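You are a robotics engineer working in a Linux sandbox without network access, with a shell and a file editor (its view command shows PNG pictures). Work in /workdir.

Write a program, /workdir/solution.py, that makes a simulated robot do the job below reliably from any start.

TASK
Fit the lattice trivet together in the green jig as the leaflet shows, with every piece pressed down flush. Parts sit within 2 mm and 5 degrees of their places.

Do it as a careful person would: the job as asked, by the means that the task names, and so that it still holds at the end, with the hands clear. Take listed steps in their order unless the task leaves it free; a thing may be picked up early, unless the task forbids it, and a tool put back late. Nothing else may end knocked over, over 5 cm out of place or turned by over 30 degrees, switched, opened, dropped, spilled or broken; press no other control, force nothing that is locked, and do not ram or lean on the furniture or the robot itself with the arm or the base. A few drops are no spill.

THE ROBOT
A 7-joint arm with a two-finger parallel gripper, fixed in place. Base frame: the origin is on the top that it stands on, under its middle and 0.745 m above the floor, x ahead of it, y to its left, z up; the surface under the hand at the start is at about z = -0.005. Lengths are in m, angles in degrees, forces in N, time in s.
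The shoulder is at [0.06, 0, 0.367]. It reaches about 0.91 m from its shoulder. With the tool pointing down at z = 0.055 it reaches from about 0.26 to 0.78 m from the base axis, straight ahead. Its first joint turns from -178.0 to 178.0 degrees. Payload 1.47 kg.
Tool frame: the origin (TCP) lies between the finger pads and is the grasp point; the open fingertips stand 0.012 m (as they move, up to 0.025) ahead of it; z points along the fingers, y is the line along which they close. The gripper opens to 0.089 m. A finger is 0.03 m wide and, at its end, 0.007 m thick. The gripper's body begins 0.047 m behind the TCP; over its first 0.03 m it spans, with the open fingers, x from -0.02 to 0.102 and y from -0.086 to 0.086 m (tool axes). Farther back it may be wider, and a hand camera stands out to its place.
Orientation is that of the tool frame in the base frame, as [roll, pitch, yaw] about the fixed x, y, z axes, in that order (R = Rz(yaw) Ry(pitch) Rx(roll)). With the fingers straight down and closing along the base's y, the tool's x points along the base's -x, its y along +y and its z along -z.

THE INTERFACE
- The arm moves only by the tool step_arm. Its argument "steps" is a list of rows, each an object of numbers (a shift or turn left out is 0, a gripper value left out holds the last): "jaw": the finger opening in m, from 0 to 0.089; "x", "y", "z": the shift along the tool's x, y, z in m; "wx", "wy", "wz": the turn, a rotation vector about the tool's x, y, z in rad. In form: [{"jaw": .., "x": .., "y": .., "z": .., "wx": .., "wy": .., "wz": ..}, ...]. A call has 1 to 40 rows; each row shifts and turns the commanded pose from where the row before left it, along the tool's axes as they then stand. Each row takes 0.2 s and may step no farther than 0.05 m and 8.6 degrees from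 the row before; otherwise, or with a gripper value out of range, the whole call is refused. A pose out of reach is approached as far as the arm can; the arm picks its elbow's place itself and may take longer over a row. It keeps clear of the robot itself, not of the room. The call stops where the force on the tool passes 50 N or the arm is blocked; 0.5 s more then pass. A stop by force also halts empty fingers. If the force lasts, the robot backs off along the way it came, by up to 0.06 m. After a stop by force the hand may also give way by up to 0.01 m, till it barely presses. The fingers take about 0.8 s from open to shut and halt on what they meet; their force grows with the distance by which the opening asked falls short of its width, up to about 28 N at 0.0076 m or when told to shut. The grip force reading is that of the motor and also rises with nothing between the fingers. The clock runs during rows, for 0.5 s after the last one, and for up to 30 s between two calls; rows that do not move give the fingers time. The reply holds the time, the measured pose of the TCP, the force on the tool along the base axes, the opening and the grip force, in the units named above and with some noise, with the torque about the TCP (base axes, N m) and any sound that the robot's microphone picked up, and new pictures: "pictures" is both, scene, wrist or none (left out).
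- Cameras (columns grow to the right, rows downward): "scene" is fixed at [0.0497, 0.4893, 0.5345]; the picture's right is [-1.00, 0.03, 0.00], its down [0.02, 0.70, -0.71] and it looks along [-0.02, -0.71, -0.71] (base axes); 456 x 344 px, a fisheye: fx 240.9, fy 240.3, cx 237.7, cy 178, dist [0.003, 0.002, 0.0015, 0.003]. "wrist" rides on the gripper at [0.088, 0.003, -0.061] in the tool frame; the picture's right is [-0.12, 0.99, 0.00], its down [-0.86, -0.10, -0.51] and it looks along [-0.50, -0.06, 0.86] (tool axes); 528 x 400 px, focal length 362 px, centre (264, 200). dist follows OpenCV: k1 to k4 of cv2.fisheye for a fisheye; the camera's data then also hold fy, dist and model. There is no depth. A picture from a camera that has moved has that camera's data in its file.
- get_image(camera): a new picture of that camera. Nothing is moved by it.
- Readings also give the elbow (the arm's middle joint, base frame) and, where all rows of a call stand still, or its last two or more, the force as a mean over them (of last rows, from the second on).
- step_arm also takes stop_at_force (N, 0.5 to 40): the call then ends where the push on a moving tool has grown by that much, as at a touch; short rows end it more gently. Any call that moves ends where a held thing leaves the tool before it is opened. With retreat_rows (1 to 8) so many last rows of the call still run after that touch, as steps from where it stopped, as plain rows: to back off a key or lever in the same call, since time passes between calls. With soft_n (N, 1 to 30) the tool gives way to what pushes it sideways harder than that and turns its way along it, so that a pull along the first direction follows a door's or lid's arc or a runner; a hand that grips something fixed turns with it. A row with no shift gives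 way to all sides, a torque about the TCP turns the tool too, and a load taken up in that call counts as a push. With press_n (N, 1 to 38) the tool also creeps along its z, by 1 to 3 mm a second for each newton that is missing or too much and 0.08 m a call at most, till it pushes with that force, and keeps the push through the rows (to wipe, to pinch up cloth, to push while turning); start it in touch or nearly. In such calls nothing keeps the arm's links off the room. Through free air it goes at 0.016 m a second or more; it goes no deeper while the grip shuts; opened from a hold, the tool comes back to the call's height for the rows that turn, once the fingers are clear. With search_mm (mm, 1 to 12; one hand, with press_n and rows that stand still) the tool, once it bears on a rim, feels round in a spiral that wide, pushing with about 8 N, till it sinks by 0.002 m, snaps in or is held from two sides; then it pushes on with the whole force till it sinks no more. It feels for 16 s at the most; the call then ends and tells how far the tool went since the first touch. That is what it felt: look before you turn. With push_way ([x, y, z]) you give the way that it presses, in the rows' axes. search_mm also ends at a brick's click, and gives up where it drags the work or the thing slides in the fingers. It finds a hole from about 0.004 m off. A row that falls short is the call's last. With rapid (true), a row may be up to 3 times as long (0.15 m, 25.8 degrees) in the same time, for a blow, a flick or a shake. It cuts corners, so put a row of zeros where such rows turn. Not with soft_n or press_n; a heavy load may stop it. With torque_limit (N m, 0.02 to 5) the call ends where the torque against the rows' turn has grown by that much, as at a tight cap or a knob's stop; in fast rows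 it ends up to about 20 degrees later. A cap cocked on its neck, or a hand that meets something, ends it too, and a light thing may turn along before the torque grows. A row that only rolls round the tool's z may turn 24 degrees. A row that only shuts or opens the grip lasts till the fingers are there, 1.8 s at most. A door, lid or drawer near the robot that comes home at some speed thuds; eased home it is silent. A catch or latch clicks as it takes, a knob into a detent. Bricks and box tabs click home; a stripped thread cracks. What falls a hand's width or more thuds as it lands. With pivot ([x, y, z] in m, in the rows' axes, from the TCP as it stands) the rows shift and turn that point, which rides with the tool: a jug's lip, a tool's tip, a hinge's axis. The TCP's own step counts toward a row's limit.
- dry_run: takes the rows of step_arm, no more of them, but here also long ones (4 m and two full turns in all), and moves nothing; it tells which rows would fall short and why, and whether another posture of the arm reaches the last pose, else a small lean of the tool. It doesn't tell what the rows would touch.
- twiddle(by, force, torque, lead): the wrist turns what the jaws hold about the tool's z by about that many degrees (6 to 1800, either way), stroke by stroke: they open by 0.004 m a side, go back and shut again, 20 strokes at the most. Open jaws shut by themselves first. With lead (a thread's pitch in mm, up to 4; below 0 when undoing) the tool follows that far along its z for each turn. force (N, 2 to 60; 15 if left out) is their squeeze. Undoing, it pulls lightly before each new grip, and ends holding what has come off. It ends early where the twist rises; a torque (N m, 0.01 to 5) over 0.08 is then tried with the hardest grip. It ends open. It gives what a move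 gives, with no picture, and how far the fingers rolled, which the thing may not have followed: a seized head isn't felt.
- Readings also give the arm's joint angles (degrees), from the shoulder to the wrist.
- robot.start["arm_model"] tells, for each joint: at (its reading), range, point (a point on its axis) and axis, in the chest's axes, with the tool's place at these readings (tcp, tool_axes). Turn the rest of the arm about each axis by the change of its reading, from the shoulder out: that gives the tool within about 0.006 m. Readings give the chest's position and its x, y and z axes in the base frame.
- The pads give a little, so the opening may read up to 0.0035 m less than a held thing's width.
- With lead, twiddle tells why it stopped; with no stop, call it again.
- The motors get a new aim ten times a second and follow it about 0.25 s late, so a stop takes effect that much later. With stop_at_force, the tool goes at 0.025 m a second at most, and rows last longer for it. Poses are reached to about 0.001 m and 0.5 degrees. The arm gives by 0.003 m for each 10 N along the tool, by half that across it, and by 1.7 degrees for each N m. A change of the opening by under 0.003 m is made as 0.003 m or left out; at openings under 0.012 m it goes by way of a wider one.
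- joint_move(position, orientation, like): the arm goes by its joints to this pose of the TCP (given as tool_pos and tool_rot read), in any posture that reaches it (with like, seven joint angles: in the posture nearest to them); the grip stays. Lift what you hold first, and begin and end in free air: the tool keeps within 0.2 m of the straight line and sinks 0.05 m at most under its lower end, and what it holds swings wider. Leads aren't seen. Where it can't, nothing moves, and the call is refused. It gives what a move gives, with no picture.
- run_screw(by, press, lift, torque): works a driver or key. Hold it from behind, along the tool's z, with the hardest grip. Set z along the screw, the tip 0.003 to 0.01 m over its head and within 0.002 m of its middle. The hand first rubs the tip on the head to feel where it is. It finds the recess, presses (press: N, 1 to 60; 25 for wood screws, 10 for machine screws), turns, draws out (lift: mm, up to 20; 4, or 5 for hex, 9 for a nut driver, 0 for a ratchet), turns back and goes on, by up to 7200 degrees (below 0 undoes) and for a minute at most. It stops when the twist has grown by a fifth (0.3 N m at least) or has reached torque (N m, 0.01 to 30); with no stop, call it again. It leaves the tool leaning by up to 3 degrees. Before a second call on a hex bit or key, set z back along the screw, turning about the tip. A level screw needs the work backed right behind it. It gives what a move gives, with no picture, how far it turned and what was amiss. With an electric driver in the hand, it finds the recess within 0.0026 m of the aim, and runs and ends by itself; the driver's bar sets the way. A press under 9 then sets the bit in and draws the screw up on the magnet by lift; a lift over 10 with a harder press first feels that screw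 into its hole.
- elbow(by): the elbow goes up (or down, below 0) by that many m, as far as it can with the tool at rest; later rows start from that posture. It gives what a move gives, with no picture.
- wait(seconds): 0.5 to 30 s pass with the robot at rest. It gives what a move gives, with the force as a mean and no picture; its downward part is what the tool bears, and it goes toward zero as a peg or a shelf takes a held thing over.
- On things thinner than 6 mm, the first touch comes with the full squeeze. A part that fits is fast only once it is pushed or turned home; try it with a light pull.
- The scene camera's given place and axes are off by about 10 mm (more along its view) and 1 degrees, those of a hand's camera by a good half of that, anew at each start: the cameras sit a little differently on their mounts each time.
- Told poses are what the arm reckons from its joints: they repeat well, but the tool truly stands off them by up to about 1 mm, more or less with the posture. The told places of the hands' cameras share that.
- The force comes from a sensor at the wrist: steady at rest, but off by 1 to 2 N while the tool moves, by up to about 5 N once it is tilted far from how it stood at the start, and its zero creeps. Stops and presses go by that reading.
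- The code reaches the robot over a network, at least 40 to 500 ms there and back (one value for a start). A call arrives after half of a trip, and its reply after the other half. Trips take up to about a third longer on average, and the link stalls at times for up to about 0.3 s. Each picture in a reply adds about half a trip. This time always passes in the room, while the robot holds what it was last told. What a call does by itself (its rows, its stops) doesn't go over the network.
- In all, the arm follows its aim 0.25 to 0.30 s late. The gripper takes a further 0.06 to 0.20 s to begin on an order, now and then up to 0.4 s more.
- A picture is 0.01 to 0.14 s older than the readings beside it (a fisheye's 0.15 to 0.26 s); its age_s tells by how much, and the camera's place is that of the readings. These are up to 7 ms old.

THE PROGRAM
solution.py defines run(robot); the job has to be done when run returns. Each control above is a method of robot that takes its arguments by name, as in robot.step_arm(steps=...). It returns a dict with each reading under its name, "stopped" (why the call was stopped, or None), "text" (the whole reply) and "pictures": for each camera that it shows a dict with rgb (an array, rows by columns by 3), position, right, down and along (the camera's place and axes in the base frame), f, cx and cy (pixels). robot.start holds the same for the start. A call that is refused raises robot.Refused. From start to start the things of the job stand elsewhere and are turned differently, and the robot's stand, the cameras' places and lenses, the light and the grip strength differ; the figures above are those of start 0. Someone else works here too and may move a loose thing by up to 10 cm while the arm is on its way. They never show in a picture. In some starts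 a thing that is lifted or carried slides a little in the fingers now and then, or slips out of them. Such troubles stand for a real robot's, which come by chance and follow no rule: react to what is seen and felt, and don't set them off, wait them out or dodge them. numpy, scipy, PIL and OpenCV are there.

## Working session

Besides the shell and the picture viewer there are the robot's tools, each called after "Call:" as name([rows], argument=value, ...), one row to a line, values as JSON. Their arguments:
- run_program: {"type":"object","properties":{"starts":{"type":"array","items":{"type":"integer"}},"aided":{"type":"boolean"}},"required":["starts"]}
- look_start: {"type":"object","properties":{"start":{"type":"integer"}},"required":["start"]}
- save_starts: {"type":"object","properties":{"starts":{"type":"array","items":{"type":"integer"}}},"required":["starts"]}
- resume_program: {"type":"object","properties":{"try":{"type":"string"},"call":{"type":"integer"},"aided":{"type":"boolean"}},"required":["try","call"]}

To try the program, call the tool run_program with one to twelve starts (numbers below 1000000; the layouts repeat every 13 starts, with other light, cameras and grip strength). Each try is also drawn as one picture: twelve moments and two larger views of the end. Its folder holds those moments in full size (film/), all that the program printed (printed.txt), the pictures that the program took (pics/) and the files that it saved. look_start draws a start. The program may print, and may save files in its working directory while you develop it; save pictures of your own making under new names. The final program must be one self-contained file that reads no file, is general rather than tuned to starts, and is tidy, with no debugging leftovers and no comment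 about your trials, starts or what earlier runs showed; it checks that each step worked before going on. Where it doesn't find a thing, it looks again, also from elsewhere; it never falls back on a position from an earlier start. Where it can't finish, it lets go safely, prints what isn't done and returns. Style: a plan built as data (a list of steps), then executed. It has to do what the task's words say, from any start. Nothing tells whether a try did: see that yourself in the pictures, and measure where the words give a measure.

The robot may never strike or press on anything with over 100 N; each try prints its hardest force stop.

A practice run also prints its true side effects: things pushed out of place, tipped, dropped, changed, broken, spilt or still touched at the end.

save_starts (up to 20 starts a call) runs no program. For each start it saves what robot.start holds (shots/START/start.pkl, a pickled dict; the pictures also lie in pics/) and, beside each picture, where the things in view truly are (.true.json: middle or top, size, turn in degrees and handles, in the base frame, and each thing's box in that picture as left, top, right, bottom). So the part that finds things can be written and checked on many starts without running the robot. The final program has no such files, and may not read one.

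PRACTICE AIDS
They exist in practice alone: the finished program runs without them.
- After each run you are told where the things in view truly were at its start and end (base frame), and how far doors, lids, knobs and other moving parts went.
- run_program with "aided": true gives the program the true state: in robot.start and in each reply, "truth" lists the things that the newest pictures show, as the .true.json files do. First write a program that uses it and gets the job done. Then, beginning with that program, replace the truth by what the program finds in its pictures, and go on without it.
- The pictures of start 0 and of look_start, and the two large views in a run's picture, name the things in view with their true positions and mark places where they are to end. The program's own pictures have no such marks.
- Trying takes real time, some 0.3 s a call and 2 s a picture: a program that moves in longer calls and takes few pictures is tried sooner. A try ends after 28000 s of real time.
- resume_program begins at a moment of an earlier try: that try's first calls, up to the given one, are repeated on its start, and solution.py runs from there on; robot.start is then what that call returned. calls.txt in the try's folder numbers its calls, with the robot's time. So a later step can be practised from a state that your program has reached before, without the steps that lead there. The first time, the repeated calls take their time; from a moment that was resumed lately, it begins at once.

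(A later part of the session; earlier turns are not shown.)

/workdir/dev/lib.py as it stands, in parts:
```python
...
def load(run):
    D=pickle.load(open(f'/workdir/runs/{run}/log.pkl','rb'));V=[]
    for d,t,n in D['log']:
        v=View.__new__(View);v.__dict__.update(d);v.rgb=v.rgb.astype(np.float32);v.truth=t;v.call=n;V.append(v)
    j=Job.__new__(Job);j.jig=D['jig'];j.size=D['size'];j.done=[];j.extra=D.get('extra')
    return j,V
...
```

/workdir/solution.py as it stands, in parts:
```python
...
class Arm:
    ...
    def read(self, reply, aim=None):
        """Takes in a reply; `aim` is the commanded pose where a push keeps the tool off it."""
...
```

```bash
cd /workdir && cat dev/harness.py dev/o.sh dev/mk.sh dev/mkd.sh dev/mkx.sh dev/tv.py dev/show.py dev/lib.py; ls runs | tail -20
```

```text
# ======== development harness ========
import sys,pickle,time,traceback
_run=run
#CONF
NM={'short':'short trivet strip','long':'long trivet strip','diagonal':'pale diagonal'}
class Spy:
    def __init__(s,r): s.r=r;s.start=r.start;s.Refused=r.Refused;s.last=r.start;s.truth=r.start.get('truth');s.n=0;s.clock=0;s.drop=None
    def __getattr__(s,n):
        def f(**k):
            cut=False
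            if n=='step_arm' and s.drop is not None and sys._getframe(3).f_code.co_name=='travel' and sys._getframe(4).f_code.co_name=='insert':
                st=[dict(x) for x in k['steps']];i=int(s.drop*(len(st)-1));st[i]['jaw']=0.02;k['steps']=st[:i+3];print('   INJECT',s.drop,'call',s.n);s.drop=None;cut=True
            r=getattr(s.r,n)(**k);s.n+=1
            if cut: r['stopped']='injected drop'
            if 'clock' in r: s.clock=r['clock'];s.last=r
            if r.get('truth') is not None and n=='get_image': s.truth=r['truth']
            for l in r['text'].split('\n'):
                if any(w in l for w in ('sound','heard','click','thud','short','stopped')) and 'as was asked' not in l: print('   !!',s.n,l[:110])
            return r
        return f
def run(robot):
    real=sys.stdout;sys.stdout=open('out.txt','w',buffering=1);np.set_printoptions(suppress=True,precision=2,linewidth=200)
    spy=Spy(robot);LOG=[];J=[]
    def hook(cls,name,after):
        g=getattr(cls,name,None)
        if g is None: return
        def f(self,*a,**k):
            r=g(self,*a,**k);after(self,r,*a,**k);return r
        setattr(cls,name,f)
    def tr(kind,pose):
        L=[t for t in spy.truth or [] if t['name']==NM[kind.split()[-1]]]
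        if not L: return ''
        t=min(L,key=lambda t:norm(t['centre']-pose[:3,3]))
        return 'TRUE %s yaw %.0f tilt %s'%((apply(inv(pose),t['centre'])*1e3+[0,0,9*J[0].size]).round(1),wrap(t['yaw']-heading(pose),180),t.get('tilt'))
    def onview(arm,v):
        v.n=len(LOG);d=dict(v.__dict__);d['rgb']=d['rgb'].astype(np.uint8);LOG.append((d,spy.truth,spy.n))
        print(' view',v.n,'call',spy.n,'t',spy.clock,arm.joints)
    hook(Arm,'view',onview)
    hook(Job,'__init__',lambda s,r,*a:J.append(s))
    hook(Job,'measure',lambda s,r,v,kind,*a,**k:print('  measure',sys._getframe(2).f_code.co_name,kind,r[1].values,'sup %.2f ends %.2f n %d'%(r[1].support,r[1].ends,r[1].count),tr(kind,r[0])))
    hook(Job,'sight_seat',lambda s,r,v,step,*a:print('  seat',(inv(s.seat(step))@r)[:3,3]*1e3,'%.2f'%heading(inv(s.seat(step))@r)))
    hook(Job,'grasp',lambda s,r,*a,**k:print('  hold',r[:3,3]*1e3,angles(r),'w',s.arm.width,spy.last['grip_force'],'call',spy.n))
    hook(Job,'measure_jig',lambda s,r,*a:print('  jig',r,None if s.jig is None else (s.jig[:3,3]*1e3,heading(s.jig)),s.size,s.arm.mount_error[:3,3]*1e3,angles(s.arm.mount_error)))
    hook(Arm,'lower',lambda s,r,goal,f,*a,**k:print('  lower',sys._getframe(2).f_code.co_name,f,'left %.1f'%(r*1e3),'off',frame(yaw=heading(goal))[:2,:2].T@(s.pose-goal)[:2,3]*1e3,'F',frame(yaw=heading(goal))[:3,:3].T@s.force,'T',frame(yaw=heading(goal))[:3,:3].T@spy.last['torque'],'call',spy.n))
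    hook(Arm,'press',lambda s,r,f:print('  pressF',f,s.force))
    hook(Job,'pinch',lambda s,r,*a,**k:print('  pinch',r is not None and (r[:3,3]*1e3,angles(r)),'w',s.arm.width,'call',spy.n))
    hook(Job,'stand_up',lambda s,r,k:print('  tipped call',spy.n))
    hook(Job,'draw_clear',lambda s,r,p:print('  drawn call',spy.n))
    EXTRA=[]
    def onstray(s,r,kind):
        EXTRA.append(dict(kind=kind,area=s.before[0],before=[v.n for v in s.before[1]],after=list(range(len(LOG)-len(SURVEY),len(LOG))),colour=s.colour[kind],done=len(s.done)))
        print('  stray',None if r is None else ((inv(s.jig)@r)[:3,3]*1e3,angles(inv(s.jig)@r),tr(kind,r@frame(z=9*MM*s.size))))
    hook(Job,'find_stray',onstray)
    hook(Job,'press_on',lambda s,r,spot,f,*a:print('  press',f,'%.1f'%(r*1e3),'call',spy.n))
    global calibrate,spot_jig,notched_side
    n0=notched_side
    def notched_side(*a):
        r=n0(*a);print('  side',r);return r
    c0,s0=calibrate,spot_jig
    def calibrate(*a):
        r=c0(*a);print('  cal',r[0][:3,3]*1e3,'%.4f sup %.2f'%(r[1],r[3]),r[2][:3,3]*1e3);return r
    def spot_jig(*a):
        r=s0(*a);print('  spot %.2f'%r[0],r[1][:3,3]*1e3);return r
    g=Job.carry_out
    rng=np.random.default_rng(int(robot.start['pictures']['wrist']['rgb'].sum())+SEED)
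    def co(s,step):
        k=len(s.done)
        if k>=LAST: return
        print('=====',step.name,'call',spy.n);u=rng.random();spy.drop=u if k in DROPS else None;return g(s,step)
    Job.carry_out=co
    try: _run(spy)
    except Exception: traceback.print_exc(file=sys.stdout)
    j=J[0]
    if j.jig is not None:
        for s in make_plan(): print('END',s.name,tr(s.kind,j.seat(s)))
    print('cpu',time.process_time())
    pickle.dump(dict(log=LOG,extra=EXTRA,jig=j.jig,size=j.size,error=j.arm.mount_error),open('log.pkl','wb'))
    sys.stdout=real
    print(''.join(l for l in open('out.txt') if l[0] not in ' =Ec' and 'injected' not in l))
# condensed log: sh dev/o.sh RUN [pattern of first line] [lines]
sed -n "/${2:-===== short strip 1}/,\$p" /workdir/runs/$1/out.txt | grep -v 'pressF\|^END\|  seat \|lower roll_up\|lower reach_down\|measure grasp' | sed 's/^ view \([0-9]*\) .*/v\1/; s/array//g; s/  */ /g; s/ off .* call/ call/; s/the commanded pose.*//' | awk '/^v[0-9]/{printf "%s ",$0;next}{print}' | head -${3:-40} | cut -c1-170
cd /workdir; cat dev/p1_geometry.py dev/p2_vision.py dev/p3_arm.py dev/p4_job.py $@ > solution.py; python3 -c "import ast;ast.parse(open('solution.py').read())"
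cd /workdir; sed "s/^#CONF/SEED=0;LAST=10;DROPS=();$1/" dev/harness.py > /tmp/h.py; sh dev/mk.sh /tmp/h.py
# mkx.sh RUN xfile "conf"
cd /workdir; python3 -c "
import pickle;D=pickle.load(open('runs/$1/log.pkl','rb'));print('JIG=',D['jig'].tolist(),';SIZE=',D['size'],';ERR=',D['error'].tolist(),';$3',sep='')" > /tmp/c.py; sh dev/mk.sh $2 /tmp/c.py
# truth of displaced pieces in the jig frame for given views: tv.py RUN kind v1,v2
exec(open('/workdir/dev/lib.py').read())
j,V=load(sys.argv[1]);print('size',j.size,'wall',96*j.size)
for k in sys.argv[3].split(','):
    print(k,[((apply(inv(j.jig),t['centre'])*1e3).round(1).tolist(),round(wrap(t['yaw']-heading(j.jig))),t.get('tilt')) for t in V[int(k)].truth if t['name']==NM[sys.argv[2]]])
exec(open('/workdir/dev/lib.py').read())
cols,sc=int(sys.argv[1]),float(sys.argv[2]);ims=[];lab=[]
for a in sys.argv[3:]:
    r,ks=a.split(':');j,V=load(r)
    for k in ks.split(','): ims.append(draw(V[int(k)],sc=sc));lab.append(r+':'+k)
mont(ims,cols,labels=lab)
for f in ('p1_geometry','p2_vision','p3_arm','p4_job'): exec(open(f'/workdir/dev/{f}.py').read())
import pickle,sys,glob,time
np.set_printoptions(suppress=True,precision=2,linewidth=200)
NM={'short':'short trivet strip','long':'long trivet strip','diagonal':'pale diagonal'}
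def load(run):
    D=pickle.load(open(f'/workdir/runs/{run}/log.pkl','rb'));V=[]
    for d,t,n in D['log']:
        v=View.__new__(View);v.__dict__.update(d);v.rgb=v.rgb.astype(np.float32);v.truth=t;v.call=n;V.append(v)
    j=Job.__new__(Job);j.jig=D['jig'];j.size=D['size'];j.done=[];j.extra=D.get('extra')
    return j,V
def draw(v,items=(),sc=2,crop=None,gamma=0.8):
    im=(np.clip(v.rgb/255,0,1)**gamma*255).astype(np.uint8)[...,::-1]
    im=cv2.resize(im,None,fx=sc,fy=sc,interpolation=cv2.INTER_CUBIC)
    for P,c in items:
        for p in (v.project(P) if P.shape[1]==3 else P): cv2.circle(im,tuple(np.round((p+.5)*sc-.5).astype(int).tolist()),1,c,-1)
    if crop: x,y,w,h=[int(k*sc) for k in crop];im=im[y:y+h,x:x+w]
    return np.ascontiguousarray(im)
def mont(ims,cols,out='/tmp/m.png',labels=None):
    h=max(i.shape[0] for i in ims);w=max(i.shape[1] for i in ims);M=np.zeros((-(-len(ims)//cols)*h,cols*w,3),np.uint8)
    for k,i in enumerate(ims):
        y,x=k//cols*h,k%cols*w;M[y:y+i.shape[0],x:x+i.shape[1]]=i
        if labels: cv2.putText(M,str(labels[k]),(x+3,y+14),0,0.5,(255,0,255),1)
    cv2.imwrite(out,M)
029_start8
030_start8
031_start8
032_start8
033_start1
033_start3
033_start4
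033_start9
034_start4
035_start1
036_start1
037_start1
038_start1
039_start1
040_start1
041_start10
041_start3
041_start4
041_start5
041_start8
```

```bash
cd /workdir && sh dev/mk.sh && python3 -c "import ast;ast.parse(open('solution.py').read())" && head -20 solution.py && wc -l solution.py
```

```text
from dataclasses import dataclass
from itertools import product

import cv2
import numpy as np
from numpy.linalg import inv, norm
from scipy.ndimage import gaussian_filter1d
from scipy.optimize import least_squares
from scipy.spatial.transform import Rotation

MM = 0.001

# The kit at size 1; its true size is measured on the jig.
PITCH = 52 * MM                          # between neighbouring strips
THICK, HEIGHT = 6 * MM, 18 * MM          # section of every piece
LENGTH = {"short": 140 * MM, "long": 176 * MM, "diagonal": 64.6 * MM}
SLOT = 3.4 * MM                          # half the width of a slot in the jig
NOTCH = 4.2 * MM                         # half the mouth of a notch
BEVEL = 0.8 * MM                         # round the top of a diagonal
INNER = (88.4 * MM, 70.4 * MM)           # half sizes of the jig's pale frame ...
1019 solution.py
```

Call:
run_program(starts=[2])

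```text
start 2: the program ran to its end; ended at 1238 s after 808 calls; force stops 2, the hardest at 50 N; side effects: none; picture: runs/042_start2/film.png
truly, at the start (base frame, m): short trivet strip middle [0.691, -0.203, 0.014], turned 180.0 degrees; long trivet strip middle [0.622, -0.462, 0.014], turned 21.0 degrees; short trivet strip middle [0.691, -0.249, 0.014], turned 180.0 degrees; long trivet strip middle [0.638, -0.504, 0.014], turned 21.0 degrees; short trivet strip middle [0.69, -0.294, 0.014], turned 180.0 degrees; long trivet strip middle [0.654, -0.547, 0.014], turned 21.0 degrees; pale diagonal middle [0.163, -0.265, 0.014], turned 21.0 degrees; pale diagonal middle [0.179, -0.308, 0.014], turned 21.0 degrees; pale diagonal middle [0.195, -0.351, 0.014], turned 21.0 degrees; pale diagonal middle [0.211, -0.394, 0.014], turned 21.0 degrees; diagonal holder middle [0.187, -0.33, 0.002], turned -159.0 degrees; leaflet middle [0.233, -0.612, 0.126], turned 172.0 degrees
truly, at the end (base frame, m): short trivet strip middle [0.374, -0.413, 0.016], turned 84.0 degrees; long trivet strip middle [0.427, -0.419, 0.016], turned -6.0 degrees; short trivet strip middle [0.427, -0.419, 0.016], turned 83.0 degrees; long trivet strip middle [0.421, -0.472, 0.016], turned -6.0 degrees; short trivet strip middle [0.48, -0.425, 0.016], turned 84.0 degrees; long trivet strip middle [0.433, -0.367, 0.016], turned -6.0 degrees; pale diagonal middle [0.451, -0.448, 0.016], turned -141.0 degrees; pale diagonal middle [0.457, -0.396, 0.016], turned 128.0 degrees; pale diagonal middle [0.398, -0.443, 0.016], turned 129.0 degrees; pale diagonal middle [0.404, -0.39, 0.016], turned -141.0 degrees; leaflet middle [0.233, -0.612, 0.126], turned 172.0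 degrees; long strip holder middle [0.633, -0.475, 0.002], turned -174.0 degrees; diagonal holder middle [0.187, -0.33, 0.002], turned -159.0 degrees; short strip holder middle [0.691, -0.248, 0.002], turned 180.0 degrees
The trivet is fitted together and pressed flush.
```

```bash
cd /workdir && sh dev/o.sh 041_start3 "===== diagonal 1" 70; grep END runs/041_start3/out.txt
```

```text
===== diagonal 1 call 596
v69 v70 v71 v72 v73  measure upright diagonal [-1.01 0.11 0.05 0. -0.6 ] sup 1.00 ends 1.00 n 76 TRUE [ 0.1 -0.7 0.2] yaw -0 tilt 0
 measure upright diagonal [-0.7 0.09 0.01 0. -0.69] sup 1.00 ends 1.00 n 76 TRUE [-0.6 0.4 0.2] yaw -0 tilt 0
 measure upright diagonal [ 0.84 -0.11 -0.02 -0. -0.57] sup 0.96 ends 1.00 n 76 TRUE [ 0. -0.8 0.2] yaw -0 tilt 0
 measure upright diagonal [-0.73 0.4 0. 0. -0.67] sup 1.00 ends 1.00 n 76 TRUE [-0.2 0.4 0.2] yaw -0 tilt 0
v74 v75 v76 v77  hold [-0.12 0. 16.73] [180. 0. 0.] w 0.006 26.7 call 634
 INJECT 0.4714255605394041 call 635
diagonal 1: the arm stopped: injected drop
v78  measure seated diagonal [-0.12 -0.31 0.57 0.01 -0.05] sup 0.28 ends 1.00 n 76 TRUE [-37. 125.4 -0.3] yaw -51 tilt 90
v79 v80 v81  stray (([-95.16, 36.1 , 5.25]), ([ 0. , -11.25, -9.46]), 'TRUE [6.1 2. 2.6] yaw 4 tilt 90')
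 pinch False w 0.0276 call 660
 pinch (([16.33, -0.17, 26.12]), ([179.9 , 11.35, 0.03])) w 0.0176 call 666
 lower set_down 2 left 4.9 call 674
 lower lean_up 2 left 1.5 call 688
diagonal 1: the fingers didn't get hold of the piece
v82  measure seated diagonal [-0.29 -0.19 0.74 0.02 -0. ] sup 0.26 ends 1.00 n 76 TRUE [ 98.5 122. -17.4] yaw -45 tilt 90
v83 v84 v85  stray (([ 10.58, 125.17, -9.94]), ([-0. , 4.04, 2.59]), 'TRUE [-2. 5.3 1.8] yaw -2 tilt 90')
 pinch (([-0.47, -0.92, 24.44]), ([-179.9 , -3.94, 0.29])) w 0.0176 call 717
 lower set_down 2 left 2.8 call 726
 lower lean_up 2 left 3.0 call 739
 lower set_down 2 left 3.7 call 750
 pinch False w 0.0 call 760
diagonal 1: the piece couldn't be stood on edge
v86  measure seated diagonal [-0.52 -0.19 0.67 0.01 -0.15] sup 0.24 ends 1.00 n 76 TRUE [ 77.5 110.4 -17.4] yaw -47 tilt 90
v87  !! 772 would fall short: row 7 (row 7: joint 6 at its end (1 is at the shoulder); short by 0.043 m and 6.0 degrees; a
 !! 773 would fall short: row 7, 8 (row 7: joint 6 at its end (1 is at the shoulder); short by 0.03 m and 4.0 degrees;
 !! 774 would fall short: row 7 (row 7: joint 6 at its end (1 is at the shoulder); short by 0.005 m and 1.0 degrees; a
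v88 v89  stray (([-350.06, 260.57, 2.8 ]), ([ 0. , -39.55, -5.74]), 'TRUE [ 105. -197.5 -81.3] yaw -40 tilt 0')
 !! 783 out of reach, approached as far as the arm can: row 13 (row 13: the arm would meet the robot's body; short by 
 !! 783 stopped in row 13: the arm was blocked (arm near the robot's body); 
diagonal 1: the arm stopped: stopped in row 13: the arm was blocked (arm near the robot's body); 
v90  measure seated diagonal [-0.6 -0.22 0.69 0.01 -0.05] sup 0.28 ends 1.00 n 76 TRUE [ 77.7 110.3 -17.4] yaw -47 tilt 90
v91  !! 795 would fall short: row 7 (row 7: joint 6 at its end (1 is at the shoulder); short by 0.045 m and 6.0 degrees; a
 !! 796 would fall short: row 7, 8 (row 7: joint 6 at its end (1 is at the shoulder); short by 0.031 m and 4.0 degrees
 !! 797 would fall short: row 7 (row 7: joint 6 at its end (1 is at the shoulder); short by 0.005 m and 1.0 degrees; a
v92 v93  stray (([ 1.75, 106.77, -8.39]), ([-0. , 5.38, 2.13]), 'TRUE [0.3 0.4 0.4] yaw -4 tilt 90')
 pinch False w 0.0281 call 810
 pinch False w 0.0281 call 816
 pinch False w 0.0281 call 822
 pinch False w 0.0281 call 828
 pinch False w 0.0281 call 834
 lower draw_clear 5 left 0.8 call 842
 lower draw_clear 2 left 2.0 call 850
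 drawn call 851
diagonal 1: the fingers found no hold where the piece lay
v94  measure seated diagonal [-0.56 -0.14 0.64 0.01 -0.07] sup 0.24 ends 1.00 n 76 TRUE [101.8 135.6 -17.4] yaw -47 tilt 90
v95  !! 863 would fall short: row 7 (row 7: joint 6 at its end (1 is at the shoulder); short by 0.043 m and 6.0 degrees; a
 !! 864 would fall short: row 7, 8 (row 7: joint 6 at its end (1 is at the shoulder); short by 0.03 m and 4.0 degrees;
 !! 865 would fall short: row 7 (row 7: joint 6 at its end (1 is at the shoulder); short by 0.005 m and 1.0 degrees; a
v96 v97  stray (([ 1.07, 137.41, -9.15]), ([-0. , 6.35, 1.32]), 'TRUE [0.1 4.8 1.2] yaw -3 tilt 90')
 pinch (([ 0.09, 0.43, 23.35]), ([179.9 , -6.45, 0.08])) w 0.0176 call 880
 lower set_down 2 left 4.6 call 888
 !! 892 out of reach, approached as far as the arm can: row 12 (row 12: joint 7 at its end (1 is at the shoulder); sho
 !! 893 out of reach, approached as far as the arm can: row 3 (row 3: joint 7 at its end (1 is at the shoulder); short
 lower lean_up 2 left 2.8 call 934
 !! 936 stopped in row 1: the force on the tool passed its limit at 50 N (the readings are from after the stop); the c
diagonal 1: the fingers didn't get hold of the piece
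Stopped: diagonal 1 couldn't be fitted. Not done: diagonal 1, diagonal 2, diagonal 3, diagonal 4.
cpu 24.91708153
END short strip 1 TRUE [-0.  -0.2  0.3] yaw 0 tilt 0
END short strip 2 TRUE [ 0.9 -0.5  0.3] yaw 0 tilt 0
END short strip 3 TRUE [0.7 0.1 0.3] yaw 0 tilt 0
END long strip 1 TRUE [-0.5 -0.9  0.3] yaw 0 tilt 0
END long strip 2 TRUE [-0.4 -0.5  0.3] yaw 0 tilt 0
END long strip 3 TRUE [-0.7 -0.3  0.3] yaw 0 tilt 0
END diagonal 1 TRUE [101.4 135.3 -16.7] yaw -47 tilt 90
END diagonal 2 TRUE [-99.7  65.8 -16.7] yaw 43 tilt 90
END diagonal 3 TRUE [-99.7 137.1 -16.7] yaw 43 tilt 90
END diagonal 4 TRUE [101.4  64.  -16.7] yaw -47 tilt 90
```

```bash
cd /workdir && sh dev/o.sh 041_start8 "===== diagonal 1" 100 | grep -v 'measure upright\|measure seated'; echo; sh dev/o.sh 041_start5 "===== diagonal 1" 100 | grep -v 'measure upright\|measure seated'
```

```text
===== diagonal 1 call 458
v65 v66 v67 v68  hold [-0.07 0. 16.41] [180. -0.1 0. ] w 0.0061 27.5 call 488
 INJECT 0.031181844486284582 call 489
diagonal 1: the arm stopped: injected drop
v70 v71 v72  stray (([-226.11, 225.87, 15.99]), ([ 0. , -12.4 , -22.84]), 'TRUE [ 6.1 0.2 -10.6] yaw 2 tilt 0')
 pinch (([ 0.62, 1.91, 20.29]), ([179.38, 12.8 , -0.18])) w 0.0061 call 518
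 lower set_down 2 left 8.2 call 526
v74  hold [-0.51 0. 16.8 ] [180. -0.3 0. ] w 0.0061 27.2 call 539
v75  measure insert held diagonal [0. 0.18 0. 0. 0.05] sup 0.65 ends 1.00 n 23 TRUE [-0.7 -0.4 0.3] yaw 0 tilt 2
 lower feel 4.5 left 0.2 call 561
 press 20 -0.1 call 571
===== diagonal 2 call 571
v78 v79 v80 v81  hold [ 0.04 0. 16.58] [180. -0. 0.] w 0.0061 27.1 call 593
 INJECT 0.6343184233429205 call 594
diagonal 2: the arm stopped: injected drop
v83 v84 v85  stray (([-25.46, 109.61, -7.4 ]), ([ 0. , 2.97, -6.74]), 'TRUE [ 1.3 0.4 -0.6] yaw -2 tilt 90')
 pinch False w 0.0275 call 619
 pinch False w 0.0275 call 625
 pinch False w 0.0275 call 630
 pinch False w 0.0275 call 635
 pinch False w 0.0275 call 641
 lower draw_clear 5 left 0.8 call 647
 lower draw_clear 2 left 2.0 call 653
 drawn call 654
diagonal 2: the fingers found no hold where the piece lay
v87 v88 v89  stray (([-20.49, 148.36, -6.25]), ([ 0. , 3.2 , -8.23]), 'TRUE [ 0.8 1.3 -1.8] yaw -0 tilt 90')
 pinch (([ 0.18, -0.39, 21.14]), ([-179.8 , -3.3 , -0.26])) w 0.0177 call 682
 lower set_down 2 left 6.1 call 689
 lower lean_up 2 left 1.8 call 703
 lower set_down 2 left 2.6 call 715
 pinch (([-0.17, 0.85, 25.22]), ([179.9 , 0.1 , 0.02])) w 0.0061 call 724
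 tipped call 724
v90  measure insert held diagonal [0. 0.26 0. 0. 0.21] sup 0.43 ends 0.30 n 28 TRUE [2.6 1.3 1.2] yaw 0 tilt 173
 lower feel 4.5 left 17.3 call 741
 lower feel 4.5 left 17.1 call 756
 lower feel 4.5 left 17.0 call 771
 lower feel 4.5 left 17.7 call 786
 lower feel 4.5 left 17.6 call 801
 lower feel 4.5 left 17.0 call 817
 lower feel 4.5 left 0.4 call 837
 press 20 -0.1 call 847
===== diagonal 3 call 847
v93 v94 v95 v96  hold [ 0.1 0. 16.68] [180. -0.1 0. ] w 0.0061 26.9 call 869
 INJECT 0.8026527786262422 call 870
diagonal 3: the arm stopped: injected drop
v98 v99 v100  stray (([-33.11, -12.86, 19.27]), ([ -0. , 29.37, -47.71]), 'TRUE [ 0.5 -0.9 -2.5] yaw 0 tilt 81')
 pinch (([-1.49, 0.67, 24.03]), ([-179.77, -29.37, -0.08])) w 0.0183 call 898
 lower set_down 2 left 9.4 call 903
 lower lean_up 2 left 2.8 call 916
 !! 918 stopped in row 1: the held thing left the tool; 
diagonal 3: the fingers didn't get hold of the piece
v102 v103 v104  stray (([-33.97, 131.36, -6.45]), ([-0. , 4.16, 1.28]), 'TRUE [ 1.4 0.6 -1.5] yaw -1 tilt 90')
 pinch (([-0.55, -0.58, 20.45]), ([-179.7 , -3.86, 0.32])) w 0.0177 call 947
 lower set_down 2 left 6.6 call 954
 lower lean_up 2 left 5.1 call 967
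diagonal 3: the fingers didn't get hold of the piece
 !! 970 stopped in row 2: the force on the tool passed its limit at 50 N (the readings are from after the stop); the c
v106 v107 v108  stray (([-10.29, 132.8 , -6.14]), ([-0. , 6.28, 1.98]), 'TRUE [ 1.1 0.4 -1.8] yaw -2 tilt 90')
 pinch False w 0.0 call 997
 pinch False w 0.0 call 1006
 pinch False w 0.0 call 1014
 pinch False w 0.0 call 1023
 pinch False w 0.0 call 1031
 lower draw_clear 5 left 1.9 call 1040
 lower draw_clear 2 left 1.6 call 1049
 drawn call 1050
diagonal 3: the fingers found no hold where the piece lay
v110 v111 v112  stray (([ 63.8 , 148.27, -5.84]), ([-0. , 10.77, 3.69]), 'TRUE [ 2.5 0.3 -1.8] yaw -2 tilt 90')
 pinch (([ 0.35, -0.5 , 19.84]), ([-179.8 , -10.76, -0.41])) w 0.0177 call 1078
 lower set_down 2 left 10.0 call 1082
 lower lean_up 2 left 3.3 call 1094
 !! 1096 stopped in row 1: the held thing left the tool; 
diagonal 3: the fingers didn't get hold of the piece
v114 v115 v116  stray (([-35.09, 134.75, -6.12]), ([-0. , 3.75, 1.12]), 'TRUE [ 0.9 0.4 -1.9] yaw -1 tilt 90')
 pinch (([ 0.54, -0.77, 20.22]), ([-179.9 , -4.15, -0.31])) w 0.0177 call 1124
 lower set_down 2 left 6.3 call 1130
 lower lean_up 2 left 2.7 call 1143

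===== diagonal 1 call 500
v67 v68 v69 v70  hold [ 0.36 0. 16.89] [180. 0.1 0. ] w 0.0055 27.1 call 530
 INJECT 0.7834446404145184 call 531
diagonal 1: the arm stopped: injected drop
v72 v73 v74  stray (([ 15.2 , -29.9 , 16.26]), ([ 0. , -22.8 , -132.82]), 'TRUE [-0.4 -0.1 -2.5] yaw 1 tilt 96')
 pinch (([-0.37, 0.41, 26.15]), ([-179.67, 22.6 , 0.02])) w 0.0173 call 558
 lower set_down 2 left 3.8 call 566
 lower lean_up 2 left 3.2 call 578
 lower set_down 2 left 2.5 call 590
 pinch (([-1.78, 0.02, 25.24]), ([-180. , -0.3 , -0.12])) w 0.006 call 600
 tipped call 600
v75  measure insert held diagonal [ 0. -0.24 0. 0. -0.05] sup 0.52 ends 0.15 n 23 TRUE [ 1. 3.2 -0. ] yaw 1 tilt 166
 lower feel 4.5 left 17.6 call 616
 lower feel 4.5 left 17.5 call 631
 lower feel 4.5 left 17.6 call 646
 lower feel 4.5 left 17.5 call 661
 lower feel 4.5 left 17.4 call 676
 lower feel 4.5 left 17.3 call 692
 lower feel 4.5 left 1.0 call 714
 press 20 -0.2 call 724
===== diagonal 2 call 724
v78 v79 v80 v81  hold [-0.6 0. 16.61] [180. -0. 0.] w 0.0055 27.3 call 746
 INJECT 0.2820305624312851 call 747
diagonal 2: the arm stopped: injected drop
v83 v84 v85  stray (([-160.3 , 57.53, -9.98]), ([ 0. , -1.92, -20.2 ]), 'TRUE [-2.4 1.4 0.9] yaw -0 tilt 90')
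 pinch (([-0.58, -0.33, 23.88]), ([-179.8 , 1.61, 0.38])) w 0.0173 call 774
 lower set_down 2 left 1.7 call 784
 lower lean_up 2 left 3.4 call 797
diagonal 2: the fingers didn't get hold of the piece
v87 v88 v89  stray (([ 0.06, 160.56, -10.63]), ([ 0. , -1.82, -90.39]), 'TRUE [ 0.1 -0.4 7.4] yaw -1 tilt 180')
 pinch (([-0.68, 1.39, 25.32]), ([179.6 , 1.92, -0.05])) w 0.0055 call 825
 lower set_down 2 left -4.9 call 838
v91  hold [-0.08 0. 16.66] [180. -0.2 0. ] w 0.0055 27.2 call 851
v92  measure insert held diagonal [ 0. 0.2 0. 0. -0.05] sup 0.88 ends 0.75 n 24 TRUE [-1.8 -0.6 -0.4] yaw 0 tilt 179
 lower feel 4.5 left 0.4 call 873
 press 20 -0.2 call 883
===== diagonal 3 call 883
v95  !! 892 would fall short: row 7 (row 7: joint 1 at its end (1 is at the shoulder); short by 0.003 m and 0.0 degrees; a
 !! 893 would fall short: row 8 (row 8: joint 1 at its end (1 is at the shoulder); short by 0.034 m and 5.0 degrees; a
v96 v97 v98  hold [-0.69 0. 17.35] [180. 0. 0.] w 0.0055 27.1 call 907
 INJECT 0.1177824941160488 call 908
diagonal 3: the arm stopped: injected drop
v100  !! 921 would fall short: row 1 (row 1: the arm would meet the robot's body; short by 0.018 m and 0.0 degrees; another
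 !! 922 would fall short: row 1 (row 1: the arm would meet the robot's body; short by 0.006 m and 0.0 degrees; another
 !! 923 would fall short: row 1 (row 1: the arm would meet the robot's body; short by 0.03 m and 0.0 degrees; another 
 !! 924 would fall short: row 1 (row 1: the arm would meet the robot's body; short by 0.039 m and 0.0 degrees; another
 !! 925 would fall short: row 1 (row 1: the arm would meet the robot's body; short by 0.041 m and 0.0 degrees; another
 !! 926 would fall short: row 1 (row 1: the arm would meet the robot's body; short by 0.041 m and 0.0 degrees; another
 !! 927 would fall short: row 1 (row 1: the arm would meet the robot's body; short by 0.041 m and 0.0 degrees; another
 !! 928 would fall short: row 1, 2, 3, 4, 5 (row 1: the arm would meet the robot's body; short by 0.037 m and 0.0 degr
 !! 929 out of reach, approached as far as the arm can: row 2 (row 2: the arm would meet the robot's body; short by 0.
diagonal 3: the arm fell short of its goal
 !! 932 out of reach, approached as far as the arm can: row 2 (row 2: the arm would meet the robot's body; short by 0.
v102  !! 941 would fall short: row 1 (row 1: the arm would meet the robot's body; short by 0.033 m and 0.0 degrees; another
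 !! 942 would fall short: row 1 (row 1: the arm would meet the robot's body; short by 0.019 m and 0.0 degrees; another
 !! 943 would fall short: row 1 (row 1: the arm would meet the robot's body; short by 0.043 m and 0.0 degrees; another
 !! 944 would fall short: row 1 (row 1: the arm would meet the robot's body; short by 0.05 m and 0.0 degrees; another 
 !! 945 would fall short: row 1 (row 1: the arm would meet the robot's body; short by 0.05 m and 0.0 degrees; another 
 !! 946 would fall short: row 1 (row 1: the arm would meet the robot's body; short by 0.05 m and 0.0 degrees; another 
 !! 947 would fall short: row 1 (row 1: the arm would meet the robot's body; short by 0.05 m and 0.0 degrees; another 
 !! 948 would fall short: row 1, 2, 3, 4, 5 (row 1: the arm would meet the robot's body; short by 0.049 m and 0.0 degr
 !! 949 out of reach, approached as far as the arm can: row 2 (row 2: the arm would meet the robot's body; short by 0.
diagonal 3: the arm fell short of its goal
 !! 952 out of reach, approached as far as the arm can: row 1 (row 1: the arm would meet the robot's body; short by 0.
v104  !! 961 would fall short: row 1 (row 1: the arm would meet the robot's body; short by 0.031 m and 0.0 degrees; another
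 !! 962 would fall short: row 1 (row 1: the arm would meet the robot's body; short by 0.018 m and 0.0 degrees; another
 !! 963 would fall short: row 1 (row 1: the arm would meet the robot's body; short by 0.042 m and 0.0 degrees; another
 !! 964 would fall short: row 1 (row 1: the arm would meet the robot's body; short by 0.048 m and 0.0 degrees; another
 !! 965 would fall short: row 1 (row 1: the arm would meet the robot's body; short by 0.048 m and 0.0 degrees; another
 !! 966 would fall short: row 1 (row 1: the arm would meet the robot's body; short by 0.048 m and 0.0 degrees; another
 !! 967 would fall short: row 1 (row 1: the arm would meet the robot's body; short by 0.048 m and 0.0 degrees; another
 !! 968 would fall short: row 1, 2, 3, 4, 5 (row 1: the arm would meet the robot's body; short by 0.047 m and 0.0 degr
 !! 969 out of reach, approached as far as the arm can: row 2 (row 2: the arm would meet the robot's body; short by 0.
diagonal 3: the arm fell short of its goal
 !! 972 out of reach, approached as far as the arm can: row 1 (row 1: the arm would meet the robot's body; short by 0.
v106  !! 981 would fall short: row 1 (row 1: the arm would meet the robot's body; short by 0.019 m and 0.0 degrees; another
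 !! 982 would fall short: row 1 (row 1: the arm would meet the robot's body; short by 0.005 m and 0.0 degrees; another
 !! 983 would fall short: row 1 (row 1: the arm would meet the robot's body; short by 0.029 m and 0.0 degrees; another
 !! 984 would fall short: row 1 (row 1: the arm would meet the robot's body; short by 0.036 m and 0.0 degrees; another
 !! 985 would fall short: row 1 (row 1: the arm would meet the robot's body; short by 0.036 m and 0.0 degrees; another
 !! 986 would fall short: row 1 (row 1: the arm would meet the robot's body; short by 0.036 m and 0.0 degrees; another
```

View /workdir/runs/042_start2/film.png

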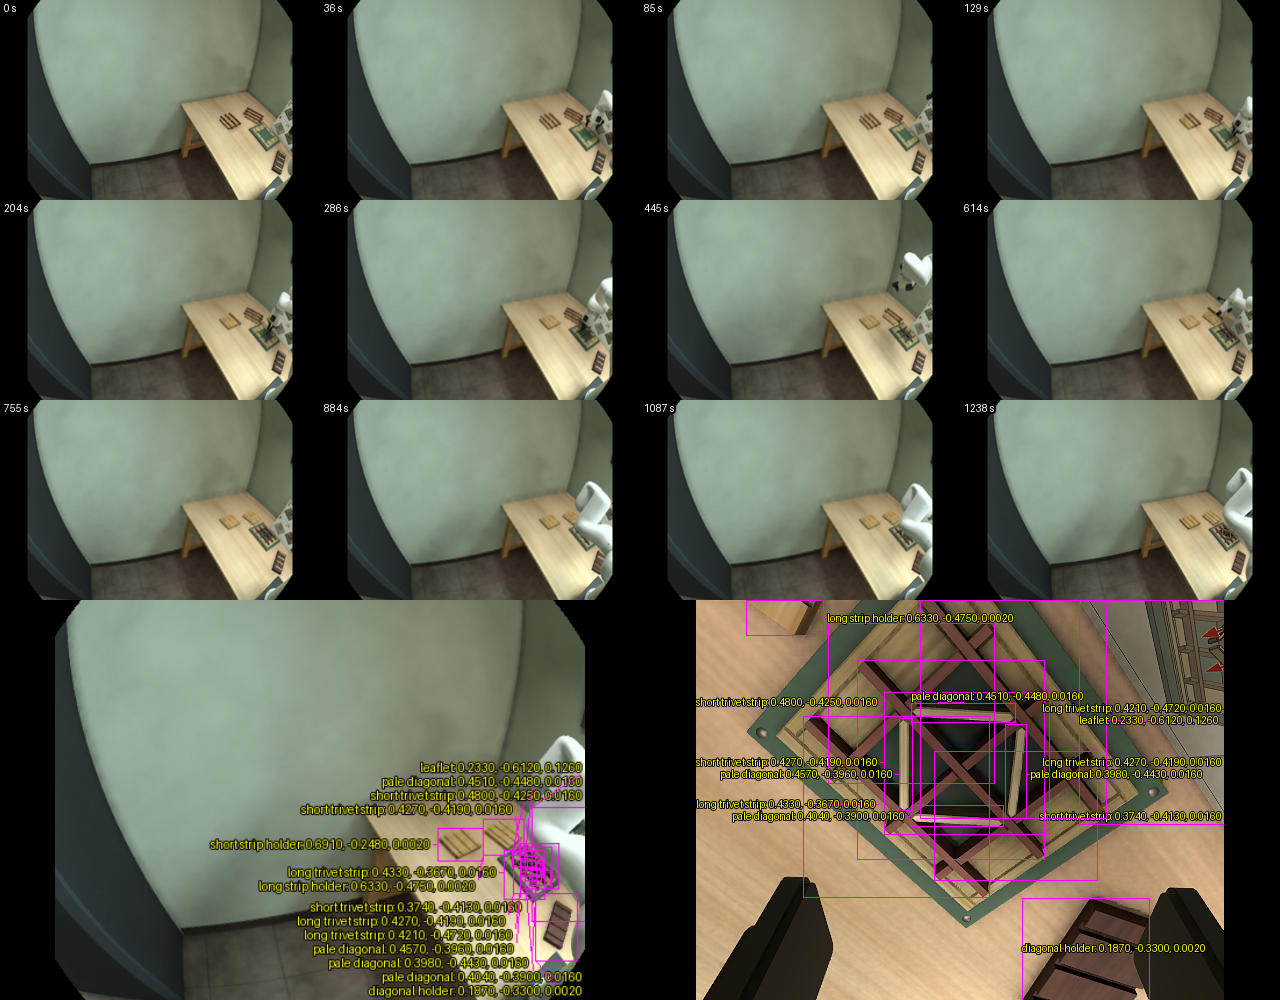

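```bash
cd /workdir && sh dev/o.sh 041_start4 "===== short strip 3" 70 | grep -v 'measure upright\|would fall'; echo; sh dev/o.sh 041_start10 "===== long strip 2" 60 | grep -v 'measure upright\|measure seated\|would fall'
```

```text
===== short strip 3 call 180
v28 v29 v30 v31  hold [-0.6 0. 15.6] [180. 0.1 0. ] w 0.0056 27.2 call 202
 !! 203 stopped in row 6: the held thing left the tool; 
short strip 3: the arm stopped: stopped in row 6: the held thing left the tool; 
v32  measure seated short [ 0. 0.89 0.12 -0.05 -0.05] sup 0.40 ends 0.00 n 112 TRUE [ -0.1 -50.3 0.1] yaw -0 tilt 0
v33 v34 v35  stray (([-172.87, 155.35, 4.25]), ([ 0. , -25.22, -77.4 ]), 'TRUE [163.5 86.3 -72. ] yaw -13 tilt 0')
 pinch False w 0.0281 call 228
 pinch False w 0.0281 call 233
 pinch False w 0.0 call 242
short strip 3: the arm didn't sink: None
v36  measure seated short [-1.02 1.16 0.1 -0.03 -0.05] sup 0.41 ends 0.03 n 112 TRUE [ 1. -50.6 0.1] yaw -0 tilt 0
v37 v38 v39  stray (([-176.74, 142.41, 10.58]), ([ 0. , -10.03, -95.61]), 'TRUE [127.2 140.4 -24.3] yaw 5 tilt 0')
 pinch False w 0.0 call 292
 pinch False w 0.0281 call 297
 pinch False w 0.0 call 304
short strip 3: the arm didn't sink: None
v40  measure seated short [-0.79 1.1 0.1 -0.03 -0.02] sup 0.41 ends 0.06 n 112 TRUE [ 0.7 -50.5 0.1] yaw -0 tilt 0
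v41 v42 v43  stray (([-174.99, 117.5 , 2.81]), ([ 0. , -2.57, -97.61]), 'TRUE [100.2 139.8 1.5] yaw 7 tilt 0')
 pinch False w 0.0275 call 350
 pinch False w 0.0275 call 355
 pinch False w 0.0275 call 360
 pinch False w 0.0275 call 365
 pinch False w 0.0 call 372
 lower draw_clear 5 left 1.6 call 378
 lower draw_clear 2 left 1.9 call 384
 drawn call 385
short strip 3: the fingers found no hold where the piece lay
v44  measure seated short [-0.88 1.16 0.1 -0.03 -0.07] sup 0.42 ends 0.06 n 112 TRUE [ 0.8 -50.6 0.1] yaw -0 tilt 0
v45 v46 v47  stray (([-176.37, 93.63, 6.09]), ([ 0. , 0.91, -100.5 ]), 'TRUE [ 69.1 141.7 3.8] yaw 10 tilt 0')
 pinch False w 0.0 call 417
 pinch False w 0.0281 call 422
 pinch False w 0.0281 call 427
 pinch False w 0.0281 call 432
 pinch False w 0.0281 call 437
 lower draw_clear 5 left 0.9 call 444
 lower draw_clear 2 left 1.0 call 453
 drawn call 454
short strip 3: the fingers found no hold where the piece lay
v48  measure seated short [-0.2 0.9 0.12 -0.05 -0.06] sup 0.41 ends 0.03 n 112 TRUE [ 0.2 -50.3 0.1] yaw -0 tilt 0
v49 v50 v51  stray (([-175.53, 98.47, 3.79]), ([ 0. , -2.63, -99.29]), 'TRUE [ 77.2 140.1 1.5] yaw 9 tilt 0')
 pinch False w 0.0 call 480
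 pinch False w 0.0281 call 485
 pinch False w 0.0281 call 490
 pinch False w 0.0281 call 495
 pinch False w 0.0281 call 501
 lower draw_clear 5 left 1.8 call 507
 lower draw_clear 2 left 1.9 call 513
 drawn call 514
short strip 3: the fingers found no hold where the piece lay
Stopped: short strip 3 couldn't be fitted. Not done: short strip 3, long strip 1, long strip 2, long strip 3, diagonal 1, diagonal 2, diagonal 3, diagonal 4.
cpu 15.279941227

===== long strip 2 call 377
v46 v47 v48 v49  hold [26.99 0. 23.24] [180. -11.9 0. ] w 0.006 27.7 call 399
 INJECT 0.22799315936696174 call 400
long strip 2: the arm stopped: injected drop
v51 v52 v53  stray (([208.66, -44.72, 7.48]), ([ -0. , 1.63, -13.71]), 'TRUE [-12.1 0.9 5.3] yaw 1 tilt 42')
 pinch False w 0.0124 call 429
 pinch False w 0.0 call 436
 !! 443 stopped in row 3: the held thing left the tool; 
 pinch False w 0.0 call 443
 pinch False w 0.0 call 451
 pinch False w 0.0 call 457
 lower draw_clear 5 left 1.9 call 466
 lower draw_clear 2 left 1.9 call 473
 drawn call 474
long strip 2: the fingers found no hold where the piece lay
v55 v56 v57  stray (([200.13, -22.45, 4.49]), ([ 0. , -0.04, 1.42]), 'TRUE [-2.2 -0.6 2.6] yaw -0 tilt 90')
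 pinch (([-0.33, -1.55, 25.1 ]), ([-179.81, -5.76, 0.06])) w 0.0184 call 501
 lower set_down 2 left 0.6 call 512
v58  side -1
 pinch (([-0.28, 0.8 , 25.47]), ([179.6, 0.1, -0. ])) w 0.0064 call 537
 tipped call 537
 lower set_down 2 left 1.7 call 547
v60  hold [-26.23 0. 14.48] [180. -0.1 0. ] w 0.006 27.3 call 560
v61  measure insert held long [ 0. -0.07 0. 0. -0.04] sup 0.92 ends 1.00 n 36 TRUE [ 0.2 -0.7 -3.3] yaw 0 tilt 4
 lower feel 7 left 10.2 call 584
 lower feel 7 left 0.9 call 597
 press 20 -0.4 call 607
 press 20 -0.2 call 611
===== long strip 3 call 611
v74 long strip 3: no such piece was found
v86 long strip 3: no such piece was found
```

```bash
cd /workdir && grep '^ view' runs/041_start5/out.txt | awk 'NR%4==0 || NR>92' | cut -c1-100 | head -40; python3 -c "
import pickle
s=pickle.load(open('shots/0/start.pkl','rb'));m=s['arm_model'];print(m if not isinstance(m,dict) else {k:v for k,v in m.items()})"
```

```text
 view 3 call 17 t 25.5 [1.9, 20.3, -35.5, 124.2, 8.6, 26.6, 23.7]
 view 7 call 37 t 54.7 [-3.3, 23.3, -18.2, 86.0, 8.6, 51.9, -3.1]
 view 11 call 53 t 73.4 [-8.4, -34.8, -40.6, 146.8, 18.3, 35.6, -31.3]
 view 15 call 87 t 119.1 [26.8, 27.4, -41.2, 112.7, 27.6, 39.0, -17.4]
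 view 19 call 102 t 137.8 [131.5, -48.7, -140.1, 102.1, -42.5, 45.4, -10.2]
 view 23 call 126 t 169.7 [94.0, 26.1, -153.4, 140.9, 60.2, 57.4, -60.3]
 view 27 call 195 t 279.4 [119.5, -42.4, -155.3, 107.8, -29.2, 35.9, 65.9]
 view 31 call 227 t 316.7 [133.6, -42.0, -134.9, 55.1, -29.5, 87.0, 14.3]
 view 35 call 257 t 354.8 [124.8, -45.8, -154.9, 97.8, -27.5, 42.6, 67.5]
 view 39 call 278 t 381.0 [136.8, -40.3, -145.7, 54.0, -23.7, 80.9, 11.7]
 view 43 call 318 t 426.5 [105.3, -45.3, -141.7, 110.6, -37.7, 30.1, -20.7]
 view 47 call 343 t 458.9 [90.5, 9.4, -145.6, 127.5, 55.2, 46.9, -53.0]
 view 51 call 366 t 490.8 [135.8, -45.4, -141.4, 46.7, -28.4, 84.8, 12.1]
 view 55 call 408 t 548.3 [115.8, -52.5, -149.1, 92.0, -34.3, 45.5, -25.2]
 view 59 call 453 t 599.1 [129.1, -29.2, -147.5, 72.2, -18.5, 67.9, 11.7]
 view 63 call 491 t 642.1 [103.7, -34.8, -144.1, 127.0, -34.1, 21.1, -21.0]
 view 67 call 516 t 678.5 [24.7, -34.2, -11.5, 149.6, -52.1, 68.4, 70.6]
 view 71 call 539 t 712.4 [93.6, -34.7, -132.2, 123.9, -66.0, 22.9, 48.6]
 view 75 call 604 t 816.3 [-59.0, 46.8, 25.0, 98.5, -27.2, 40.8, -71.5]
 view 79 call 736 t 945.3 [-35.3, 20.9, -6.7, 79.3, 2.4, 79.9, 0.9]
 view 83 call 759 t 976.9 [-24.6, -36.9, 26.5, 151.9, -30.1, 49.7, 51.9]
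 view 87 call 810 t 1052.8 [-24.2, -36.5, 26.5, 151.6, -30.7, 50.1, 53.0]
 view 91 call 848 t 1107.6 [-154.2, -42.7, 130.7, 123.8, 54.4, 39.0, -69.0]
 view 92 call 855 t 1118.1 [-166.8, -57.7, 126.7, 103.9, 59.7, 51.7, -31.0]
 view 93 call 878 t 1139.5 [-165.5, -57.2, 124.0, 103.8, 59.3, 54.1, -30.8]
 view 94 call 887 t 1151.7 [-135.7, -38.1, 77.9, 148.1, 56.5, 45.1, -38.0]
 view 95 call 891 t 1156.6 [-80.1, -87.2, 64.8, 147.9, 51.1, 62.0, -11.0]
 view 96 call 897 t 1160.9 [-160.8, -38.4, 94.0, 89.9, 40.3, 82.9, -23.1]
 view 97 call 901 t 1165.0 [-120.0, -42.9, 25.7, 149.8, 61.1, 75.4, -67.7]
 view 98 call 904 t 1170.1 [-108.9, 23.8, 41.1, 142.7, -39.7, 24.2, -29.5]
 view 99 call 916 t 1186.3 [-69.1, 20.9, 24.4, 134.4, -42.7, 8.6, 34.2]
 view 100 call 920 t 1190.6 [-54.5, -48.0, 50.1, 151.2, -2.0, 43.0, 29.6]
 view 101 call 936 t 1199.6 [-72.5, 21.6, 27.6, 133.9, -47.0, 9.7, 37.7]
 view 102 call 940 t 1203.8 [-54.1, -48.8, 50.0, 152.0, -1.3, 42.4, 29.5]
 view 103 call 956 t 1212.7 [-76.1, 22.6, 31.3, 133.2, -51.3, 11.4, 40.5]
 view 104 call 960 t 1217.2 [-54.7, -49.4, 50.4, 152.0, -0.1, 42.3, 28.3]
 view 105 call 976 t 1226.0 [-75.8, 22.3, 30.6, 133.6, -51.2, 10.8, 40.9]
 view 106 call 980 t 1230.5 [-54.8, -48.7, 50.4, 151.4, -0.8, 42.8, 28.8]
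 view 107 call 996 t 1239.3 [-75.2, 22.4, 30.3, 133.2, -50.4, 10.8, 40.0]
 view 108 call 1000 t 1244.3 [-31.2, -35.4, 29.5, 150.5, -29.4, 48.1, 51.2]
{'at': [-63.99, 38.38, 85.89, 119.76, -43.25, 64.64, -137.29], 'range': [[-175.0, 175.0], [-116.0, 118.0], [-175.0, 175.0], [-3.0, 181.0], [-175.0, 175.0], [-95.0, 178.0], [-175.0, 175.0]], 'point': [[0.06, 0.0, 0.0], [0.06, 0.0, 0.0], [0.1398, -0.1635, 0.2297], [0.1881, -0.1432, 0.2274], [0.4694, 0.0441, 0.1319], [0.4694, 0.0441, 0.1319], [0.5253, 0.0956, 0.035]], 'axis': [[0.0, 0.0, 1.0], [0.8987, 0.4385, 0.0], [0.2722, -0.558, 0.7839], [-0.2785, 0.7341, 0.6193], [0.6644, 0.6129, -0.4278], [-0.6781, 0.735, -0.0002], [0.0006, 0.0003, -1.0]], 'slides': [False, False, False, False, False, False, False], 'tcp': [0.5254, 0.0957, -0.1148], 'tool_axes': [[-1.0, 0.0003, -0.0006], [0.0003, 1.0, 0.0003], [0.0006, 0.0003, -1.0]]}
```

```bash
cd /workdir && python3 dev/tv.py 041_start4 short 28,32,33,34,35; python3 dev/tv.py 041_start4 diagonal 28,29,33,34; python3 dev/show.py 3 0.9 041_start4:28,29,30,33,34,35
```

```text
size 0.9574659794338238 wall 91.91673402564709
28 [([-49.7, -0.2, 8.8], 90, 0), ([0.4, 0.1, 8.8], 90, 0), ([222.7, 130.2, 6.8], -163, 0)]
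32 [([-49.7, -0.2, 8.8], 90, 0), ([0.4, 0.1, 8.8], 90, 0), ([222.7, 130.2, 6.8], -163, 0)]
33 [([-49.7, -0.2, 8.8], 90, 0), ([0.4, 0.1, 8.8], 90, 0), ([222.7, 130.2, 6.8], -163, 0)]
34 [([-49.7, -0.2, 8.8], 90, 0), ([0.4, 0.1, 8.8], 90, 0), ([222.7, 130.2, 6.8], -163, 0)]
35 [([-49.7, -0.2, 8.8], 90, 0), ([0.4, 0.1, 8.8], 90, 0), ([222.7, 130.2, 6.8], -163, 0)]
size 0.9574659794338238 wall 91.91673402564709
28 [([-205.5, 170.0, 6.8], -11, 0), ([-213.6, 127.6, 6.8], -11, 0), ([-221.7, 85.2, 6.8], -11, 0), ([-229.8, 42.8, 6.8], -11, 0)]
29 [([-205.5, 170.0, 6.8], -11, 0), ([-213.6, 127.6, 6.8], -11, 0), ([-221.7, 85.2, 6.8], -11, 0), ([-229.8, 42.8, 6.8], -11, 0)]
33 [([-205.5, 170.0, 6.8], -11, 0), ([-213.6, 127.6, 6.8], -11, 0), ([-221.7, 85.2, 6.8], -11, 0), ([-229.8, 42.8, 6.8], -11, 0)]
34 [([-205.5, 170.0, 6.8], -11, 0), ([-213.6, 127.6, 6.8], -11, 0), ([-221.7, 85.2, 6.8], -11, 0), ([-229.8, 42.8, 6.8], -11, 0)]
```

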